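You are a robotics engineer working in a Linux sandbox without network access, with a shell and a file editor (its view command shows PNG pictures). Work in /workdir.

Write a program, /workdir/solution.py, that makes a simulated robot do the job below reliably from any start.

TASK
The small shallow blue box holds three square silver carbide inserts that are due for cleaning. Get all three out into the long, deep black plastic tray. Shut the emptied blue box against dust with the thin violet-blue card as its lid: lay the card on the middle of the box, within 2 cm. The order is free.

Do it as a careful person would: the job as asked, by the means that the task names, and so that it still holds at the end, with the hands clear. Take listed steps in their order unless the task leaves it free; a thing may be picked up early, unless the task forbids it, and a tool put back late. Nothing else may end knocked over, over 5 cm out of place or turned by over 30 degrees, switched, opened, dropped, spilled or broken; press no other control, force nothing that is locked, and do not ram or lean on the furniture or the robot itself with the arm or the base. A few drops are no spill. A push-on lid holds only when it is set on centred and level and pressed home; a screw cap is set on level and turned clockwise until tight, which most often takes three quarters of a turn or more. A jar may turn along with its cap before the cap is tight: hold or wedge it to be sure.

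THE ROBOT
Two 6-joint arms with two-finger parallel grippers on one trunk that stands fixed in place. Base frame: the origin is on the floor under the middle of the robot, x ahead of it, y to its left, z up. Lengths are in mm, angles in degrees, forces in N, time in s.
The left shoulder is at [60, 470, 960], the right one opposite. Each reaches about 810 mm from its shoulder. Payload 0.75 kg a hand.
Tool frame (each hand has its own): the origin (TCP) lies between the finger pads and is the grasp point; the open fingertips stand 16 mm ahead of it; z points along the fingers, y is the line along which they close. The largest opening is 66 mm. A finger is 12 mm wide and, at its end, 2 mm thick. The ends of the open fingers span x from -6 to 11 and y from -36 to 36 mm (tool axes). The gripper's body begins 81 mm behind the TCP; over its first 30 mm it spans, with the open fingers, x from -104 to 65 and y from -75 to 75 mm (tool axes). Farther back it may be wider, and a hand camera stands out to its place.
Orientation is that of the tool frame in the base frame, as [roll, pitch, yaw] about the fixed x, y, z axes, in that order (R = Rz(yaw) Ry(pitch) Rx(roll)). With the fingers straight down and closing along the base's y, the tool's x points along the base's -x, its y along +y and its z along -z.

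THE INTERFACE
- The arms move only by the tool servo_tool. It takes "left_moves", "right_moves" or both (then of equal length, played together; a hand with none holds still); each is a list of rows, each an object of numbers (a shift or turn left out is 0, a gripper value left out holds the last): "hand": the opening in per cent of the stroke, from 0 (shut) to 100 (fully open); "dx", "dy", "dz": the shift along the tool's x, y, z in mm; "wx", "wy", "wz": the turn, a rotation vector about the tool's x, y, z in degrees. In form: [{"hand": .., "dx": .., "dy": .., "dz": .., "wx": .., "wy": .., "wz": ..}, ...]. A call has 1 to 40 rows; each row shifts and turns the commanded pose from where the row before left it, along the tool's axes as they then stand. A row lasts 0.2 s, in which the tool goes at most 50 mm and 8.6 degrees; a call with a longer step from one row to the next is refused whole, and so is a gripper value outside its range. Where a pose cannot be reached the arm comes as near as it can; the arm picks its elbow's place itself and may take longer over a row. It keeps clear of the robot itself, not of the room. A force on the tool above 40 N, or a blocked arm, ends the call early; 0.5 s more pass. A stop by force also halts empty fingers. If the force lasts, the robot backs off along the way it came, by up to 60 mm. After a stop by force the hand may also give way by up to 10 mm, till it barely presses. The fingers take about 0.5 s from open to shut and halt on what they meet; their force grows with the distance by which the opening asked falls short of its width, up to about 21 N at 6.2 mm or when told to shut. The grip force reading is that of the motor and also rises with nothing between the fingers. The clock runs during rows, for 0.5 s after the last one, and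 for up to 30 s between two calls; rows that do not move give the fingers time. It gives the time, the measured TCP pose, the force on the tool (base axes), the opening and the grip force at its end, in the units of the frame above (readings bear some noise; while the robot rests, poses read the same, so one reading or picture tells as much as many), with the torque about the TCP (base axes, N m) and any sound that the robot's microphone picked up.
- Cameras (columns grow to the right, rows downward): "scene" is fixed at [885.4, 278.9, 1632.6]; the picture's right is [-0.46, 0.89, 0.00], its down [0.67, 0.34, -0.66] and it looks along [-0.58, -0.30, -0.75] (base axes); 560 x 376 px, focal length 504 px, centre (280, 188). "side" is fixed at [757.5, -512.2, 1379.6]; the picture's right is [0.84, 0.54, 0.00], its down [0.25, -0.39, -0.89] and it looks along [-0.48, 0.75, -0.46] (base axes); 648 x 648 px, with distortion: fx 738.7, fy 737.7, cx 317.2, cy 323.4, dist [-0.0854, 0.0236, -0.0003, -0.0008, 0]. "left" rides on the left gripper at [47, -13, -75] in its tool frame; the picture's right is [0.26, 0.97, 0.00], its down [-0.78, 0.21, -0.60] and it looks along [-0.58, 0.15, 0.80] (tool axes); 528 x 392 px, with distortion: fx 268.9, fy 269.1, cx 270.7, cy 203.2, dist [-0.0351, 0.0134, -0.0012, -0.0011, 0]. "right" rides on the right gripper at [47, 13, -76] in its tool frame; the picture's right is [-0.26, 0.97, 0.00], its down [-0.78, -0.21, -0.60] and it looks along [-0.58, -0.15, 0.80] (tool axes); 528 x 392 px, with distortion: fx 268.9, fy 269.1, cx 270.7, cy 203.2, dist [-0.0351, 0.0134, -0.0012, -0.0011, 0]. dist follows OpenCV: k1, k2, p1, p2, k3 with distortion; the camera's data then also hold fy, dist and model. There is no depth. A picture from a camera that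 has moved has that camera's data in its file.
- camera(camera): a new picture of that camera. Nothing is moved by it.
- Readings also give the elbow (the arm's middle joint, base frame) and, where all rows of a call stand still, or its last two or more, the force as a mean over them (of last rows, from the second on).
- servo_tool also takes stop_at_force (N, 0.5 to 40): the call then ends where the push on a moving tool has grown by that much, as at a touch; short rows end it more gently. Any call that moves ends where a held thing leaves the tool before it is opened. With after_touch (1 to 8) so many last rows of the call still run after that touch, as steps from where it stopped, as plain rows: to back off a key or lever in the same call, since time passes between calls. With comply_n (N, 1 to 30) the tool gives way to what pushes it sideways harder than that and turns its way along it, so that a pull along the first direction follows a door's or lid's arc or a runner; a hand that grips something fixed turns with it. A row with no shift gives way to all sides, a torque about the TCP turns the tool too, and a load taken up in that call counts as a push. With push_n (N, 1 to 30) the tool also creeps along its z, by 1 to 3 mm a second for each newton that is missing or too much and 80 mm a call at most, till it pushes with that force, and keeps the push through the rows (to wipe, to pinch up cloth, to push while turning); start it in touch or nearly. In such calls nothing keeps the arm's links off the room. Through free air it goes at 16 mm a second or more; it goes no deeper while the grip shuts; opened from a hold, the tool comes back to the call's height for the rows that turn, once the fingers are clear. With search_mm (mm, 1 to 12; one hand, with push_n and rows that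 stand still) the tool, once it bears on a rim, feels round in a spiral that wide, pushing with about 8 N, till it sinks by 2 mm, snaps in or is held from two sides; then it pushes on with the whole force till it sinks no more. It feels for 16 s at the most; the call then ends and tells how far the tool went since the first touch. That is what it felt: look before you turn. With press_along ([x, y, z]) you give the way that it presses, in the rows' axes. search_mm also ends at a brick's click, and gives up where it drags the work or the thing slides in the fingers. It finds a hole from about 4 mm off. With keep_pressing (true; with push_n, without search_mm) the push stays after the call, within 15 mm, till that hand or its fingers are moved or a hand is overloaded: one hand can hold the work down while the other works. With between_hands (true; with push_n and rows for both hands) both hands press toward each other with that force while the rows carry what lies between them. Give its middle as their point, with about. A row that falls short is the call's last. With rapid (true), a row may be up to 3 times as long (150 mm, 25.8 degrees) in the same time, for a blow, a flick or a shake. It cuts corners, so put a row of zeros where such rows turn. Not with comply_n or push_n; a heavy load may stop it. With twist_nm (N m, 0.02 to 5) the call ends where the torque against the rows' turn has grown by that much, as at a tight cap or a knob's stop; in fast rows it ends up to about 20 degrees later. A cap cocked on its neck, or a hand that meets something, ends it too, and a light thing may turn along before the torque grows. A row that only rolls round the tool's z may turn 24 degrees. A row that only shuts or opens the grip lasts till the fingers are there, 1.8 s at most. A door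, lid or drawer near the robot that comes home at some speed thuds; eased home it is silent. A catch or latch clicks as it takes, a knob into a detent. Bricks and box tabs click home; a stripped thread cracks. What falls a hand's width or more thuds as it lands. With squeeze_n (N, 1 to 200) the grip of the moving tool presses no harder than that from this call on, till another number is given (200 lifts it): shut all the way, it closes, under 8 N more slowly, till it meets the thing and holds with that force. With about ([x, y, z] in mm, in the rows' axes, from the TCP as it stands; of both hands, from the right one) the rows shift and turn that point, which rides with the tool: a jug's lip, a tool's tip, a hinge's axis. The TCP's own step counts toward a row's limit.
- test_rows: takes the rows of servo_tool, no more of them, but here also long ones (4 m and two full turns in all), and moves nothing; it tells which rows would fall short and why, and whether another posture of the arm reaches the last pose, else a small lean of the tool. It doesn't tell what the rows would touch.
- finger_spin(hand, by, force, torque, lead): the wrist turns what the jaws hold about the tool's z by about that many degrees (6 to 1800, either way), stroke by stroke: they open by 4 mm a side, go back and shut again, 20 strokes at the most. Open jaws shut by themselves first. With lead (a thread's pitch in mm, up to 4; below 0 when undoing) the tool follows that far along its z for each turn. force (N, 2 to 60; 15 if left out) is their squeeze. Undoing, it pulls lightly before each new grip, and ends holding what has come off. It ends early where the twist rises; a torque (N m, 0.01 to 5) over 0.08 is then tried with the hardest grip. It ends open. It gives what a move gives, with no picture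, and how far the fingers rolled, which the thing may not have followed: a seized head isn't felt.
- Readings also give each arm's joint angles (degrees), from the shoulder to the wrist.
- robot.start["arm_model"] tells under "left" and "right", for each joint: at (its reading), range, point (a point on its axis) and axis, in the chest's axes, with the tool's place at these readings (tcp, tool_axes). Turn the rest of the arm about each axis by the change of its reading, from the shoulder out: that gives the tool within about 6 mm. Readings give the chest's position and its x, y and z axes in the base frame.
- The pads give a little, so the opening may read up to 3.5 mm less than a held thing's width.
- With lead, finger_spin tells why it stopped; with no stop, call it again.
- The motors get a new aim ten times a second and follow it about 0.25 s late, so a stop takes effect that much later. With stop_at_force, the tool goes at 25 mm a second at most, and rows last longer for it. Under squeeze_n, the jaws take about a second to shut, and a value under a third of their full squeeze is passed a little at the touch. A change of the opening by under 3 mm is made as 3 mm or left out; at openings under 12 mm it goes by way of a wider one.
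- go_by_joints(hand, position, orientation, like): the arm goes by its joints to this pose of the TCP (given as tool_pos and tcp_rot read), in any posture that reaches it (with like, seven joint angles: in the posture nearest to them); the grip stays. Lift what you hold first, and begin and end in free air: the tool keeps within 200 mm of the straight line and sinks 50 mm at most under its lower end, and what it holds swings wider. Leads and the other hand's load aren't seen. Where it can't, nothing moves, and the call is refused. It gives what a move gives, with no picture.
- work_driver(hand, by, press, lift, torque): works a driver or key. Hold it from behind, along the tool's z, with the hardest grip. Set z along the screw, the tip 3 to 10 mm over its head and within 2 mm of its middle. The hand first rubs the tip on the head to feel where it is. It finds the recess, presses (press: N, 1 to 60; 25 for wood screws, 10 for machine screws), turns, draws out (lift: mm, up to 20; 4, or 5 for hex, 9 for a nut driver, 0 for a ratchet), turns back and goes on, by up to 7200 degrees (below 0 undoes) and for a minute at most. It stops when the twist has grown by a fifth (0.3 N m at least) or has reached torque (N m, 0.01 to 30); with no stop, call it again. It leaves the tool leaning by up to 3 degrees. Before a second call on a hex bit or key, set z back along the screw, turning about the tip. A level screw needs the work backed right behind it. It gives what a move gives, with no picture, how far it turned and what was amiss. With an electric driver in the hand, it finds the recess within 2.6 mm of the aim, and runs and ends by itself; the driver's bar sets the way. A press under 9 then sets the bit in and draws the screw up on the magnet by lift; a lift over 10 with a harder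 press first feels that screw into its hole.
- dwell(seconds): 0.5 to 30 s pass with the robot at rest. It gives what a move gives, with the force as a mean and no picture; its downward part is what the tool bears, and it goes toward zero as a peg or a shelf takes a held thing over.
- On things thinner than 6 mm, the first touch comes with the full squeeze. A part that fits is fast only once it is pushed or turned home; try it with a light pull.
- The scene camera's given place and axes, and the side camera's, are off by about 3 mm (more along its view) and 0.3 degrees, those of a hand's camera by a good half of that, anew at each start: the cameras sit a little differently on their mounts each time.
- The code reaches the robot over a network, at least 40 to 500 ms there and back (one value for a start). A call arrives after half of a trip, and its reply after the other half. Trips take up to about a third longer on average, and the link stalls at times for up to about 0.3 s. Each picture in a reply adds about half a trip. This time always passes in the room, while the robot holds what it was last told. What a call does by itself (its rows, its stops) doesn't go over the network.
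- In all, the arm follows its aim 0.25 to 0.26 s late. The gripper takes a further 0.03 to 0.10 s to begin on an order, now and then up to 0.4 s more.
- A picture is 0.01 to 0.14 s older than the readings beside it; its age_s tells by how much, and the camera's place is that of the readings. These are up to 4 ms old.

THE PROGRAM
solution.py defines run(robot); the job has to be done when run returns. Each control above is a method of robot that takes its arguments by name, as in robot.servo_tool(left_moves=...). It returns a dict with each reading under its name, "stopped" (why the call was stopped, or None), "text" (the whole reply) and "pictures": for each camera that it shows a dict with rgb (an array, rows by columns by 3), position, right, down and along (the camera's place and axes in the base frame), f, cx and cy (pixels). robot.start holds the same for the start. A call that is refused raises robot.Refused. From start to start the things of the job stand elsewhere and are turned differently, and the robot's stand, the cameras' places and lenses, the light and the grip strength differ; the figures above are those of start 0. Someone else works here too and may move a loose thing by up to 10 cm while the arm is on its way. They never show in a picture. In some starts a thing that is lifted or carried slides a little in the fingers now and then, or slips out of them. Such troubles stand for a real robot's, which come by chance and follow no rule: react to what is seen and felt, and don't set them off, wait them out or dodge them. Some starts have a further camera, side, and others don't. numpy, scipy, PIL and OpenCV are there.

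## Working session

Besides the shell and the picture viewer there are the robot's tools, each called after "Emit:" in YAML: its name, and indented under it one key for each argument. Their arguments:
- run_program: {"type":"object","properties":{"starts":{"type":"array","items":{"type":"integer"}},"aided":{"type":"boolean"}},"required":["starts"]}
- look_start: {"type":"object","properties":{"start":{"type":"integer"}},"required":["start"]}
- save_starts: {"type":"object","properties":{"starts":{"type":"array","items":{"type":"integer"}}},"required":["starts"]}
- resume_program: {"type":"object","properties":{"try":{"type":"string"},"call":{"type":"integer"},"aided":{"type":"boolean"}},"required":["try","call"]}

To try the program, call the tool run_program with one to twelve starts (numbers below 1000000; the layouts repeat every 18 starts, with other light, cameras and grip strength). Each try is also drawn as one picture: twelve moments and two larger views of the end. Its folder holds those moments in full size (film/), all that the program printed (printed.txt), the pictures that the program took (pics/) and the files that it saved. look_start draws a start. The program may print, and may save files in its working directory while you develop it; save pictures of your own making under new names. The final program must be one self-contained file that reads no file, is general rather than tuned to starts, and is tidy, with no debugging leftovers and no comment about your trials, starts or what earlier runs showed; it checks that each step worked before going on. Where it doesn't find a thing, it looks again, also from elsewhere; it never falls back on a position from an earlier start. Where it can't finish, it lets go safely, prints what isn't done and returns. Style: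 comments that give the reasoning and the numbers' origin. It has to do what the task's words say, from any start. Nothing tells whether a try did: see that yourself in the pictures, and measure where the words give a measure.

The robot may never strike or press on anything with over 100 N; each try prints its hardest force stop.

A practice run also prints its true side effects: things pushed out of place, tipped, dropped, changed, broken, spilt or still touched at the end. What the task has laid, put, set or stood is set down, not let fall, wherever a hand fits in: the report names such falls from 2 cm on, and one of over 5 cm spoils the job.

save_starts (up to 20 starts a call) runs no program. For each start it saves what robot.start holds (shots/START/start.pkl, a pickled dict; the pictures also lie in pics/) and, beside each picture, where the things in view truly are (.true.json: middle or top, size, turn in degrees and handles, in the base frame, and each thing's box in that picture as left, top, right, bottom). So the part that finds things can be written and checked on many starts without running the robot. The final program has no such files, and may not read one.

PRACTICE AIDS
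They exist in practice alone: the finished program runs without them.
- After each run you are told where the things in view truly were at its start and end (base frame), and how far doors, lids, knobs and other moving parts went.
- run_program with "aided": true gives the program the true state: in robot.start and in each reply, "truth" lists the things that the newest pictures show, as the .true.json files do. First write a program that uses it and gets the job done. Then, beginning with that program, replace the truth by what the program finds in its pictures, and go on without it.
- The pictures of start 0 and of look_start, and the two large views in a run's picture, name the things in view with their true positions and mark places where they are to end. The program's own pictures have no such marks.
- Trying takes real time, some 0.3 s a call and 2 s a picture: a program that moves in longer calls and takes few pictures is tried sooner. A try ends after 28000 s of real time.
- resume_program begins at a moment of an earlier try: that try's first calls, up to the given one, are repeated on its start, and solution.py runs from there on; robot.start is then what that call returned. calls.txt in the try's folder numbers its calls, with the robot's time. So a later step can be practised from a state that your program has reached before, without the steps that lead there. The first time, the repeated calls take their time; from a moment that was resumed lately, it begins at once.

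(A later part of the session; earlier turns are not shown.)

Emit:
run_program:
  starts: [0,5,4,8,16,6]

```text
start 0: the program ran to its end; ended at 305 s after 209 calls; force stops 0; side effects: none; picture: runs/009_start0/film.png
truly, at the start (base frame, mm): carbide insert middle [440.0, 6.0, 885.0], turned -90.0 degrees; green wet grinder trough middle [560.0, 30.0, 914.0], turned 0.0 degrees; carbide insert middle [445.0, 45.0, 885.0], turned -90.0 degrees; carbide insert middle [440.0, 30.0, 885.0], turned -90.0 degrees; diamond hone card middle [528.0, 228.0, 882.0], turned -90.0 degrees; insert tray middle [440.0, 30.0, 888.0], turned -90.0 degrees; beech blank middle [474.0, -230.0, 900.0], turned -85.0 degrees; wax tin lid middle [604.0, -250.0, 916.0], turned -90.0 degrees; wax tin middle [604.0, -250.0, 899.0], turned -90.0 degrees
truly, at the end (base frame, mm): carbide insert middle [570.0, 70.0, 885.0], turned -89.0 degrees; green wet grinder trough middle [556.0, 28.0, 914.0], turned 0.0 degrees; carbide insert middle [574.0, 92.0, 885.0], turned -87.0 degrees; carbide insert middle [579.0, 43.0, 885.0], turned 96.0 degrees; diamond hone card middle [433.0, 30.0, 898.0], turned -90.0 degrees; insert tray middle [431.0, 28.0, 888.0], turned -90.0 degrees; beech blank middle [474.0, -230.0, 900.0], turned -85.0 degrees; wax tin lid middle [604.0, -250.0, 916.0], turned -90.0 degrees; wax tin middle [604.0, -250.0, 899.0], turned -90.0 degrees
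ale 1.04
[171]       cand insert at (575.2, 97.0, 885.7), turned 0.0 73 -> [575.3  97.3 885.7] 2 1.0
[171]         scale 1.05
[171]       cand insert at (570.7, 75.3, 885.7), turned 0.0 65 -> [570.6  75.6 885.7] 1 1.0
[171]     in tray [insert at (580.1, 48.1, 885.7), turned 6.1, insert at (575.3, 97.3, 885.7), turned 2.0, insert at (570.6, 75.6, 885.7), turned 0.8] 3
[173]     fit card at (528.3, 231.9, 880.0), turned -90.4 0.90/1.00 [ 0.8 -2.6 -0. ]
[175]     fit box at (435.3, 36.7, 881.2), turned -90.3 0.93/1.00 [ 0.6 -2.6 -0. ]
[175] card plan hold(op 64 turn 0 lean 10 roll 0 shift [1. 0.] cost 0.5 short 0.0 None) hold(op 61 turn 0 lean 10 roll 0 shift [1. 0.] cost 1.0 short 0.0 None)
[175] take card at (528.3, 231.9, 880.0), turned -90.4 hold(op 64 turn 0 lean 10 roll 0 shift [1. 0.] cost 0.5 short 0.0 None)
[178]     fit card at (528.3, 230.9, 881.5), turned -90.3 0.91/1.00 [ 1.1 -2.4 -0. ]
[178]   hover 30 err [-0.7  1.9 27.8]
[180]     fit card at (528.2, 231.1, 881.6), turned -90.2 0.93/1.00 [ 1.2 -2.2 -0. ]
[180]   hover 7 err [ 0.3 -0.1  7.2]
[181]       lower z-floor 0.9 [528.2 230.1] lag 0.99 0.44
[182]       lower z-floor 0.9 [528.6 230.1] lag 0.66 0.67
[183]       lower z-floor 0.8 [528.7 230.1] lag 0.88 0.86
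[184]       lower z-floor 0.9 [528.5 230.1] lag 1.09 1.04
[185]     fit card at (528.3, 230.9, 881.5), turned -90.3 0.92/1.00 [ 1.2 -2.1 -0. ]
[185]   down: off [-0.2 -0.2 -1. ] tilt [0.2 0.9 0. ]
[186]   grip 53.5
[187] route [array([438.4, 208. , 912.2]), array([435.3,  35.7, 912.2])] hold(op 61 turn 0 lean 10 roll 0 shift [1. 0.] cost 1.0 short 0.0 None)
[192]     box below box at (435.3, 26.7, 881.2), turned -84.3 0.12
[193]     in hand card at (434.8, 37.5, 909.7), turned -90.0 0.99 vs card at (434.6, 37.6, 910.1), turned -90.2 [ 1. -0.  0.]
[195]   lid err [-0.5  0.2 15.4] [-9.   0.1  0. ]
[196]     in hand card at (434.8, 37.0, 912.6), turned -90.3 0.99 vs card at (434.6, 37.0, 913.0), turned -90.6 [1. 0. 0.]
[199]   lid err [0.4 0.7 5. ] [-9.   0.1  0. ]
[200]       lower z-floor 1.6 [435.7  36.6] lag 0.71 0.47
[201]       lower z-floor 1.6 [435.8  36.5] lag 0.67 0.56
[202]       lower z-floor 1.4 [435.9  36.4] lag 0.87 0.78
[203]       lower z-floor 1.4 [436.1  36.2] lag 1.07 0.90
[208]     at box card at (433.4, 39.3, 899.7), turned -90.3 0.91/0.96 [ 2.1 -0.1  0. ]
[208] lid card at (433.4, 39.3, 899.7), turned -90.3 box at (431.3, 38.7, 881.2), turned -91.8 -0.01 2.1
The inserts lie in the tray and the card lies on the box.

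start 5: the program ran to its end; ended at 321 s after 198 calls; force stops 0; side effects: none; picture: runs/009_start5/film.png
truly, at the start (base frame, mm): carbide insert middle [440.0, 6.0, 885.0], turned -90.0 degrees; green wet grinder trough middle [562.0, 111.0, 914.0], turned -176.0 degrees; carbide insert middle [445.0, 45.0, 885.0], turned -90.0 degrees; carbide insert middle [440.0, 30.0, 885.0], turned -90.0 degrees; diamond hone card middle [457.0, 178.0, 882.0], turned -90.0 degrees; insert tray middle [440.0, 30.0, 888.0], turned -90.0 degrees; beech blank middle [474.0, -230.0, 900.0], turned -85.0 degrees; wax tin lid middle [604.0, -250.0, 916.0], turned -90.0 degrees
truly, at the end (base frame, mm): carbide insert middle [551.0, 141.0, 885.0], turned -83.0 degrees; green wet grinder trough middle [556.0, 111.0, 914.0], turned -175.0 degrees; carbide insert middle [561.0, 141.0, 887.0], turned -83.0 degrees; carbide insert middle [559.0, 176.0, 885.0], turned -84.0 degrees; diamond hone card middle [438.0, 28.0, 898.0], turned 90.0 degrees; insert tray middle [440.0, 28.0, 888.0], turned -90.0 degrees; beech blank middle [474.0, -230.0, 900.0], turned -85.0 degrees; wax tin lid middle [604.0, -250.0, 916.0], turned -90.0 degrees
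[-24.6  -1.6   0. ] hold(op 0 turn 0 lean 0 roll 0 shift [0 0] cost 0.1 short 0.0 None)
[151]     fit card at (456.2, 177.4, 879.9), turned -90.6 0.58/1.00 [ 1.   0.2 -0. ]
[153]       lower z-floor 0.6 [455.5 177.6] lag 1.02 0.29
[154]       lower z-floor 0.5 [455.6 177.5] lag 0.53 0.55
[155]       lower z-floor 0.5 [455.6 177.4] lag 0.76 0.77
[156]       lower z-floor 0.4 [455.7 177.3] lag 0.99 0.91
[161]     fit card at (433.1, 175.7, 879.0), turned -90.8 0.89/1.00 [ 0.8  0.3 -0. ]
[163]     fit box at (433.9, 27.9, 880.8), turned -90.6 0.90/1.00 [ 0.9  0.3 -0. ]
[163] card plan hold(op 64 turn 180 lean 15 roll 0 shift [1.5 0. ] cost 2.6 short 0.0 None) hold(op 61 turn 0 lean 15 roll 0 shift [1.5 0. ] cost 0.7 short 0.0 None)
[163] take card at (433.1, 175.7, 879.0), turned -90.8 hold(op 64 turn 180 lean 15 roll 0 shift [1.5 0. ] cost 2.6 short 0.0 None)
[167]     fit card at (433.3, 174.3, 879.0), turned -90.6 0.93/1.00 [ 1.2 -0.2  0. ]
[167]   hover 30 err [-0.1  1.8 28.9]
[173]     fit card at (433.5, 174.4, 879.2), turned -90.5 0.94/1.00 [ 1.3 -0.5  0. ]
[173]   hover 7 err [-0.4  0.7  6. ]
[174]       lower z-floor 1.4 [433.3 177.3] lag 0.92 0.26
[175]       lower z-floor 1.4 [433.8 177.1] lag 0.50 0.22
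[176]       lower z-floor 1.2 [433.7 177. ] lag 0.74 0.47
[177]       lower z-floor 1.2 [433.7 177. ] lag 0.98 0.69
[178]     fit card at (433.7, 174.3, 879.0), turned -90.5 0.93/1.00 [ 1.3 -0.6  0. ]
[178]   down: off [ 1.2 -0.  -1.4] tilt [ 0.7  0.3 -0. ]
[179]   grip 53.7
[180] route [array([435. , 161.6, 911.8]), array([433.9,  26.4, 911.8])] hold(op 61 turn 0 lean 15 roll 0 shift [1.5 0. ] cost 2.6 short 0.0 None)
[185]     box below box at (435.9, 27.9, 880.8), turned -92.1 0.2
[186]     in hand card at (432.1, 28.2, 908.5), turned -90.6 0.77 vs card at (432.2, 26.8, 909.8), turned -90.5 [-0.5  0.3  0. ]
[187]   lid err [-0.3 -0.2 14.2] [-15.5   0.4   0. ]
[188]     in hand card at (433.7, 27.7, 911.1), turned -90.4 0.79 vs card at (433.7, 26.2, 912.3), turned -90.3 [-0.2  0.2  0. ]
[189]   lid err [0.3 0.1 6.4] [-15.2   0.4   0. ]
[190]       lower z-floor 0.5 [433.9  25.7] lag 0.84 0.53
[191]       lower z-floor 0.4 [434.2  25.5] lag 0.73 0.70
[192]       lower z-floor 0.3 [434.9  25. ] lag 0.93 0.74
[197]     at box card at (437.7, 28.7, 898.1), turned -91.1 0.93/0.92 [3.5 1.3 0. ]
[197] lid card at (437.7, 28.7, 898.1), turned -91.1 box at (439.9, 27.9, 880.8), turned -90.6 -0.01 3.7
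Not done: only 2 of the 3 inserts were seen in the tray

start 4: the program ran to its end; ended at 212 s after 150 calls; force stops 0; side effects: none; picture: runs/009_start4/film.png
truly, at the start (base frame, mm): carbide insert middle [340.0, 6.0, 885.0], turned -90.0 degrees; green wet grinder trough middle [451.0, 133.0, 914.0], turned 177.0 degrees; carbide insert middle [345.0, 45.0, 885.0], turned -90.0 degrees; carbide insert middle [340.0, 30.0, 885.0], turned -90.0 degrees; diamond hone card middle [316.0, 207.0, 882.0], turned -90.0 degrees; insert tray middle [340.0, 30.0, 888.0], turned -90.0 degrees; beech blank middle [374.0, -230.0, 900.0], turned -85.0 degrees; wooden mallet middle [494.0, -410.0, 910.0], turned 2.0 degrees; wax tin lid middle [504.0, -250.0, 916.0], turned -90.0 degrees; polishing block middle [584.0, 140.0, 896.0], turned -5.0 degrees; wax tin middle [504.0, -250.0, 899.0], turned -90.0 degrees; star wrench middle [690.0, 260.0, 889.0], turned -90.0 degrees
truly, at the end (base frame, mm): carbide insert middle [444.0, 96.0, 885.0], turned -93.0 degrees; green wet grinder trough middle [447.0, 134.0, 914.0], turned 177.0 degrees; carbide insert middle [445.0, 124.0, 885.0], turned -93.0 degrees; carbide insert middle [444.0, 62.0, 885.0], turned -92.0 degrees; diamond hone card middle [329.0, 30.0, 898.0], turned -91.0 degrees; insert tray middle [329.0, 29.0, 888.0], turned -90.0 degrees; beech blank middle [374.0, -230.0, 900.0], turned -85.0 degrees; wax tin lid middle [504.0, -250.0, 916.0], turned -90.0 degrees; wax tin middle [504.0, -250.0, 899.0], turned -90.0 degrees; wooden mallet middle [494.0, -410.0, 910.0], turned 2.0 degrees; helical cutterhead middle [579.0, 480.0, 923.0], turned -90.0 degrees; cutterhead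 cradle middle [579.0, 470.0, 903.0], turned -90.0 degrees; beeswax puck middle [614.0, -270.0, 891.0], turned -90.0 degrees
 turn 0 lean 0 roll 0 shift [0 0] cost 0.0 short 0.0 None)
[105]     fit box at (339.7, 34.3, 878.3), turned -92.3 0.66/1.00 [-3.  1. -0.]
[108]       lower z-floor 2.0 [338.9  34.7] lag 0.84 0.38
[109]       lower z-floor 1.8 [338.7  33.8] lag 0.60 0.55
[110]       lower z-floor 0.8 [338.7  33.7] lag 0.83 0.64
[111]       lower z-floor 0.8 [338.7  33.7] lag 0.87 0.62
[112]       lower z-floor 0.7 [338.8  33.7] lag 1.09 0.83
[117]     fit card at (320.4, 212.0, 878.4), turned -92.1 0.93/1.00 [-3.  1. -0.]
[119]     fit box at (330.3, 34.8, 877.8), turned -91.4 0.91/1.00 [-2.7  0.7 -0. ]
[119] card plan hold(op 64 turn 0 lean 0 roll 0 shift [0. 0.] cost 0.2 short 0.0 None) hold(op 61 turn 0 lean 0 roll 0 shift [0. 0.] cost 0.0 short 0.0 None)
[119] take card at (320.4, 212.0, 878.4), turned -92.1 hold(op 64 turn 0 lean 0 roll 0 shift [0. 0.] cost 0.2 short 0.0 None)
[123]     fit card at (319.7, 211.4, 878.9), turned -92.7 0.92/1.00 [-3.1  0.8 -0. ]
[123]   hover 30 err [ 1.2 -0.5 30.9]
[125]     fit card at (320.0, 211.5, 878.9), turned -92.9 0.92/1.00 [-3.1  0.8 -0. ]
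[125]   hover 7 err [-0.3 -0.2  8.3]
[126]       lower z-floor 3.4 [318.5 212.2] lag 1.51 0.86
[127]       lower z-floor 0.9 [318.5 212.5] lag 1.17 0.84
[128]       lower z-floor 0.9 [318.6 212.4] lag 1.15 1.13
[129]     fit card at (319.9, 211.5, 879.1), turned -93.0 0.94/1.00 [-3.1  0.8 -0. ]
[129]   down: off [-0.8  1.3 -0.7] tilt [ 0.7  0.5 -0. ]
[130]   grip 53.5
[131] route [array([323.7, 124. , 908.8]), array([330.3,  34.8, 908.8])] hold(op 61 turn 0 lean 0 roll 0 shift [0. 0.] cost 0.2 short 0.0 None)
[136]     box below box at (326.3, 26.8, 877.8), turned -91.4 0.12
[137]     in hand card at (330.5, 34.8, 904.7), turned -91.1 1.0 vs card at (330.6, 36.0, 905.4), turned -91.1 [0.9 0.5 0. ]
[138]   lid err [-0.5 -0.1 13.3] [ 0.9  0.5 -0. ]
[139]     in hand card at (329.8, 34.7, 907.1), turned -91.4 1.0 vs card at (329.9, 35.9, 907.8), turned -91.3 [0.8 0.4 0. ]
[140]   lid err [-0.1 -0.5  6.8] [ 0.8  0.4 -0. ]
[141]       lower z-floor 1.2 [330.7  36.8] lag 0.97 0.31
[142]       lower z-floor 1.1 [330.7  36.8] lag 0.54 0.54
[143]       lower z-floor 1.0 [330.9  36.7] lag 0.76 0.78
[144]       lower z-floor 1.1 [331.1  36.4] lag 0.99 0.74
[149]     at box card at (335.3, 33.4, 895.1), turned -92.3 0.92/0.91 [ 1.7 -0.3  0. ]
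[149] lid card at (335.3, 33.4, 895.1), turned -92.3 box at (336.3, 38.8, 877.8), turned -91.4 -0.01 1.7
The inserts lie in the tray and the card lies on the box.

start 8: the program ran to its end; ended at 331 s after 228 calls; force stops 0; side effects: none; picture: runs/009_start8/film.png
truly, at the start (base frame, mm): carbide insert middle [340.0, -44.0, 885.0], turned -90.0 degrees; green wet grinder trough middle [448.0, -39.0, 914.0], turned -177.0 degrees; carbide insert middle [345.0, -5.0, 885.0], turned -90.0 degrees; carbide insert middle [340.0, -20.0, 885.0], turned -90.0 degrees; diamond hone card middle [328.0, 175.0, 882.0], turned -90.0 degrees; insert tray middle [340.0, -20.0, 888.0], turned -90.0 degrees; beech blank middle [374.0, -280.0, 900.0], turned -85.0 degrees; wax tin lid middle [504.0, -300.0, 916.0], turned -90.0 degrees; wax tin middle [504.0, -300.0, 899.0], turned -90.0 degrees; polishing block middle [584.0, 90.0, 896.0], turned -5.0 degrees; sanding block middle [584.0, -200.0, 895.0], turned -5.0 degrees; walnut panel middle [609.0, -40.0, 889.0], turned -90.0 degrees
truly, at the end (base frame, mm): carbide insert middle [453.0, -88.0, 885.0], turned 95.0 degrees; green wet grinder trough middle [451.0, -38.0, 914.0], turned -177.0 degrees; carbide insert middle [457.0, -52.0, 885.0], turned -176.0 degrees; carbide insert middle [454.0, -116.0, 885.0], turned 94.0 degrees; diamond hone card middle [337.0, -26.0, 898.0], turned -89.0 degrees; insert tray middle [337.0, -25.0, 888.0], turned -90.0 degrees; beech blank middle [374.0, -280.0, 900.0], turned -85.0 degrees; wax tin lid middle [504.0, -300.0, 916.0], turned -90.0 degrees; wax tin middle [504.0, -300.0, 899.0], turned -90.0 degrees; helical cutterhead middle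 [579.0, 430.0, 923.0], turned -90.0 degrees; wooden mallet middle [494.0, -460.0, 910.0], turned 2.0 degrees; cutterhead cradle middle [579.0, 420.0, 903.0], turned -90.0 degrees; beeswax puck middle [614.0, -320.0, 891.0], turned -90.0 degrees
0. ]
[181]     in hand card at (331.6, 179.8, 888.1), turned -88.4 1.0 vs card at (331.7, 180.9, 888.5), turned -88.0 [1.  1.8 0. ]
[182]   lid err [0.2 0.2 8.8] [-4.   1.7  0. ]
[183]       lower z-floor 3.3 [332.  180.8] lag 1.48 0.76
[184]       lower z-floor 3.2 [332.1 180.8] lag 1.05 1.03
[189]     fit card at (333.7, 180.3, 876.3), turned -87.4 0.95/1.00 [-3.1  1.2 -0. ]
[191]     fit box at (339.6, -24.3, 876.1), turned -87.3 0.95/1.00 [-2.7  1.4  0. ]
[191] card plan hold(op 64 turn 0 lean 10 roll 0 shift [1. 0.] cost 0.4 short 0.0 None) hold(op 61 turn 0 lean 10 roll 0 shift [1. 0.] cost 0.4 short 0.0 None)
[191] take card at (333.7, 180.3, 876.3), turned -87.4 hold(op 64 turn 0 lean 10 roll 0 shift [1. 0.] cost 0.4 short 0.0 None)
[194]     fit card at (330.2, 179.6, 875.4), turned -88.3 0.92/1.00 [-2.9  1.2 -0. ]
[194]   hover 30 err [ 3.6  0.3 34.1]
[196]     fit card at (330.5, 179.6, 875.6), turned -88.3 0.95/1.00 [-3.1  1.1 -0. ]
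[196]   hover 30 err [-0.8 -1.3 31. ]
[202]     fit card at (330.2, 179.5, 875.6), turned -88.6 0.95/1.00 [-3.   1.1 -0. ]
[202]   hover 7 err [0.  0.2 6.2]
[203]       lower z-floor 3.4 [330.4 179. ] lag 1.10 0.62
[204]       lower z-floor 2.2 [330.7 179.7] lag 0.91 0.71
[205]       lower z-floor 1.8 [330.9 179.7] lag 1.00 0.94
[206]     fit card at (330.1, 179.6, 876.0), turned -88.5 0.94/1.00 [-3.   1.1 -0. ]
[206]   down: off [-1.1 -0.8 -1.5] tilt [0.5 0.5 0. ]
[207]   grip 53.5
[208] route [array([335.9,  31.6, 907.1]), array([339.7, -25.3, 907.1])] hold(op 61 turn 0 lean 10 roll 0 shift [1. 0.] cost 0.6 short 0.0 None)
[213]     box below box at (335.6, -20.3, 876.1), turned -88.8 0.19
[214]     in hand card at (339.8, -25.4, 903.2), turned -87.5 1.0 vs card at (339.9, -24.2, 904.7), turned -87.3 [0.6 0.5 0. ]
[215]   lid err [-0.1 -0.5 13.2] [-9.4 -0.   0. ]
[216]     in hand card at (339.6, -24.8, 905.3), turned -87.3 1.0 vs card at (339.7, -23.7, 906.7), turned -87.2 [0.6 0.5 0. ]
[218]   lid err [-0.6 -1.   7.3] [-9.4  0.   0. ]
[219]       lower z-floor -0.6 [338.7 -24.7] lag 0.94 0.30
[220]       lower z-floor -0.8 [338.8 -24.9] lag 0.50 0.48
[221]       lower z-floor -1.0 [338.8 -24.9] lag 0.70 0.76
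[222]       lower z-floor -1.0 [338.8 -24.8] lag 0.91 0.90
[227]     at box card at (343.2, -25.6, 893.9), turned -87.2 0.93/0.97 [2.4 1.9 0. ]
[227] lid card at (343.2, -25.6, 893.9), turned -87.2 box at (343.6, -22.3, 876.1), turned -88.8 -0.01 3.0
The inserts lie in the tray and the card lies on the box.

start 16: the program ran to its end; ended at 560 s after 411 calls; force stops 0; side effects: none; picture: runs/009_start16/film.png
truly, at the start (base frame, mm): carbide insert middle [440.0, -44.0, 885.0], turned -90.0 degrees; green wet grinder trough middle [560.0, -20.0, 914.0], turned 0.0 degrees; carbide insert middle [445.0, -5.0, 885.0], turned -90.0 degrees; carbide insert middle [440.0, -20.0, 885.0], turned -90.0 degrees; diamond hone card middle [553.0, 179.0, 882.0], turned -90.0 degrees; insert tray middle [440.0, -20.0, 888.0], turned -90.0 degrees; beech blank middle [474.0, -280.0, 900.0], turned -85.0 degrees; wax tin lid middle [604.0, -300.0, 916.0], turned -90.0 degrees
truly, at the end (base frame, mm): green wet grinder trough middle [558.0, -20.0, 914.0], turned 0.0 degrees; carbide insert middle [570.0, -35.0, 885.0], turned -93.0 degrees; diamond hone card middle [431.0, -28.0, 898.0], turned -92.0 degrees; insert tray middle [432.0, -25.0, 888.0], turned -92.0 degrees; beech blank middle [474.0, -280.0, 900.0], turned -85.0 degrees; wax tin lid middle [604.0, -300.0, 916.0], turned -90.0 degrees; wax tin middle [604.0, -300.0, 899.0], turned -90.0 degrees
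ned -96.9 0.90/0.79 [-2.8  7.8  0. ]
[368] lid card at (426.7, -33.1, 900.6), turned -96.9 box at (428.0, -29.4, 882.1), turned -98.4 -0.0 8.3
[368] take card at (426.7, -33.1, 900.6), turned -96.9 hold(op 64 turn 0 lean 20 roll 0 shift [2. 0.] cost 2.7 short 0.0 None)
[372]     at box card at (430.1, -30.9, 897.5), turned -96.9 0.81/0.90 [ 2.  -2.1  0. ]
[372]   hover 30 err [-3.  -1.6 31.1]
[374]     at box card at (429.8, -31.0, 896.9), turned -97.1 0.93/0.93 [ 0.4 -1.3  0. ]
[374]   hover 30 err [ 1.6  0.5 31. ]
[377]     at box card at (429.6, -30.8, 896.9), turned -97.0 0.94/1.00 [ 0.9 -0.1  0. ]
[377]   hover 7 err [ 0.1 -0.3  5.9]
[378]       lower z-floor 1.1 [428.2 -33.4] lag 0.47 0.27
[379]       lower z-floor -0.6 [428.2 -33.5] lag 0.34 -0.09
[380]     at box card at (429.0, -30.8, 896.8), turned -97.1 0.93/0.99 [ 0.7 -0.6  0. ]
[380]   down: off [0.8 0.6 0.5] tilt [0.5 0.5 0. ]
[381]   grip 59.2
Trying again: the card isn't in the fingers
[386]     at box card at (425.5, -33.1, 899.9), turned -96.9 0.91/0.87 [-2.5  6.5  0. ]
[386] lid card at (425.5, -33.1, 899.9), turned -96.9 box at (426.0, -29.4, 882.1), turned -98.4 -0.01 7.0
[386] take card at (425.5, -33.1, 899.9), turned -96.9 hold(op 64 turn 0 lean 20 roll 0 shift [2. 0.] cost 2.7 short 0.0 None)
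[389]     at box card at (428.5, -31.0, 897.9), turned -97.1 0.82/0.76 [ 2.8 -2.4  0. ]
[389]   hover 30 err [-1.4 -2.9 33. ]
[391]     at box card at (428.3, -31.0, 897.7), turned -97.0 0.91/0.87 [ 1.7 -2.7  0. ]
[391]   hover 30 err [ 1.7  0.6 31.8]
[395]     at box card at (428.0, -31.3, 897.3), turned -97.3 0.91/0.86 [ 0.3 -1.9  0. ]
[395]   hover 7 err [0.2 0.9 8.5]
[396]       lower z-floor 7.1 [428.5 -32.8] lag 0.71 0.50
[397]       lower z-floor 6.3 [428.6 -32.7] lag 0.58 0.50
[398]       lower z-floor 6.2 [428.7 -32.8] lag 0.57 0.52
[399]       lower z-floor 5.8 [428.9 -33. ] lag 0.65 0.57
[400]       lower z-floor 3.0 [428.6 -32.8] lag 0.72 0.18
[401]       lower z-floor 2.9 [428.7 -32.8] lag 0.26 0.23
[402]       lower z-floor 2.6 [428.8 -32.9] lag 0.33 0.25
[403]       lower z-floor 2.0 [428.9 -33.1] lag 0.41 0.24
[404]       lower z-floor 1.5 [428.8 -33.1] lag 0.32 0.34
[405]       lower z-floor 0.9 [428.6 -33.1] lag 0.39 0.45
[406]     at box card at (427.8, -31.2, 896.8), turned -97.1 0.92/0.96 [ 0.6 -1.4  0. ]
[406]   down: off [-0.2 -1.  -1.3] tilt [0.4 0.3 0. ]
[407]   grip 59.4
Trying again: the card isn't in the fingers
Not done: the box isn't seen to be shut with the card

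start 6: the program ran to its end; ended at 580 s after 424 calls; force stops 0; side effects: none; picture: runs/009_start6/film.png
truly, at the start (base frame, mm): carbide insert middle [390.0, -44.0, 885.0], turned -90.0 degrees; green wet grinder trough middle [510.0, -20.0, 914.0], turned 0.0 degrees; carbide insert middle [395.0, -5.0, 885.0], turned -90.0 degrees; carbide insert middle [390.0, -20.0, 885.0], turned -90.0 degrees; diamond hone card middle [515.0, 173.0, 882.0], turned -90.0 degrees; insert tray middle [390.0, -20.0, 888.0], turned -90.0 degrees; beech blank middle [424.0, -280.0, 900.0], turned -85.0 degrees; wax tin lid middle [554.0, -300.0, 916.0], turned -90.0 degrees; wax tin middle [554.0, -300.0, 899.0], turned -90.0 degrees; sanding block middle [634.0, -200.0, 895.0], turned -5.0 degrees
truly, at the end (base frame, mm): green wet grinder trough middle [506.0, -20.0, 914.0], turned 0.0 degrees; carbide insert middle [507.0, -13.0, 885.0], turned 0.0 degrees; carbide insert middle [517.0, -40.0, 885.0], turned -91.0 degrees; diamond hone card middle [388.0, -29.0, 898.0], turned -89.0 degrees; insert tray middle [387.0, -28.0, 888.0], turned -90.0 degrees; beech blank middle [424.0, -280.0, 900.0], turned -85.0 degrees; wax tin lid middle [554.0, -300.0, 916.0], turned -90.0 degrees; wax tin middle [554.0, -300.0, 899.0], turned -90.0 degrees; helical cutterhead middle [629.0, 430.0, 923.0], turned -90.0 degrees; wooden mallet middle [544.0, -460.0, 910.0], turned 2.0 degrees
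ean 15 roll 0 shift [1.5 0. ] cost 0.9 short 0.0 None)
[372]     in hand card at (515.5, 171.4, 903.0), turned -86.5 1.0 vs card at (515.5, 170.9, 904.3), turned -86.5 [1.4 1.  0. ]
[377]   lid err [ 0.6 -0.3 15.6] [-13.6   0.1   0. ]
[378]     in hand card at (519.5, 169.6, 894.7), turned -86.5 1.0 vs card at (519.6, 169.1, 896.0), turned -86.5 [1.4 1.  0. ]
[379]   lid err [-0.7 -0.6  6.1] [-13.6   0.1   0. ]
[380]       lower z-floor -0.3 [517.2 168. ] lag 0.84 0.36
[381]       lower z-floor -1.5 [517.3 168.1] lag 0.57 0.58
[382]       lower z-floor -1.4 [517.4 168. ] lag 0.79 0.88
[383]       lower z-floor -1.5 [517.5 168. ] lag 1.00 1.07
[388]     fit card at (518.6, 169.7, 879.0), turned -85.8 0.93/1.00 [-1.7  1.  -0. ]
[390]     fit box at (387.0, -30.9, 879.7), turned -87.6 0.95/1.00 [-1.4  1.1 -0. ]
[390] card plan hold(op 64 turn 0 lean 15 roll 0 shift [1.5 0. ] cost 0.9 short 0.0 None) hold(op 61 turn 0 lean 15 roll 0 shift [1.5 0. ] cost 1.5 short 0.0 None)
[390] take card at (518.6, 169.7, 879.0), turned -85.8 hold(op 64 turn 0 lean 15 roll 0 shift [1.5 0. ] cost 0.9 short 0.0 None)
[395]     fit card at (516.8, 170.0, 877.4), turned -86.3 0.91/1.00 [-1.7  1.  -0. ]
[395]   hover 30 err [ 1.6 -2.1 31.9]
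[398]     fit card at (517.1, 169.8, 877.6), turned -86.5 0.95/1.00 [-1.8  0.9 -0. ]
[398]   hover 7 err [-0.4  1.   7.4]
[399]       lower z-floor 7.0 [517.2 169.1] lag 0.98 0.92
[400]     fit card at (517.1, 169.9, 877.6), turned -86.5 0.95/1.00 [-1.8  0.9 -0. ]
[400]   down: off [-0.7 -0.  -7. ] tilt [-0.3 -0.2  0. ]
[401]   grip 53.5
[402] route [array([390. , 158.7, 910.7]), array([387. , -32.4, 910.7])] hold(op 61 turn 0 lean 15 roll 0 shift [1.5 0. ] cost 1.8 short 0.0 None)
[407]     box below box at (387.0, -24.9, 879.7), turned -87.6 0.26
[408]     in hand card at (387.1, -30.6, 908.2), turned -87.6 1.0 vs card at (387.1, -30.1, 911.2), turned -87.8 [0.4 0.4 0. ]
[409]   lid err [ 0.1 -0.1 13.4] [-14.6  -0.1   0. ]
[410]     in hand card at (387.1, -31.0, 909.0), turned -87.4 1.0 vs card at (387.1, -30.5, 912.0), turned -87.5 [0.4 0.5 0. ]
[415]   lid err [ 0.3 -0.8  9.9] [-14.6  -0.1   0. ]
[416]       lower z-floor -1.2 [387.2 -31.3] lag 1.16 0.29
[417]       lower z-floor -1.3 [387.4 -31.5] lag 0.48 0.46
[418]       lower z-floor -2.3 [387.6 -32.1] lag 0.68 0.64
[419]       lower z-floor -2.3 [387.6 -32.1] lag 0.83 0.83
[420]       lower z-floor -2.3 [387.6 -32.1] lag 1.03 1.03
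Not done: the box isn't seen to be shut with the card
```

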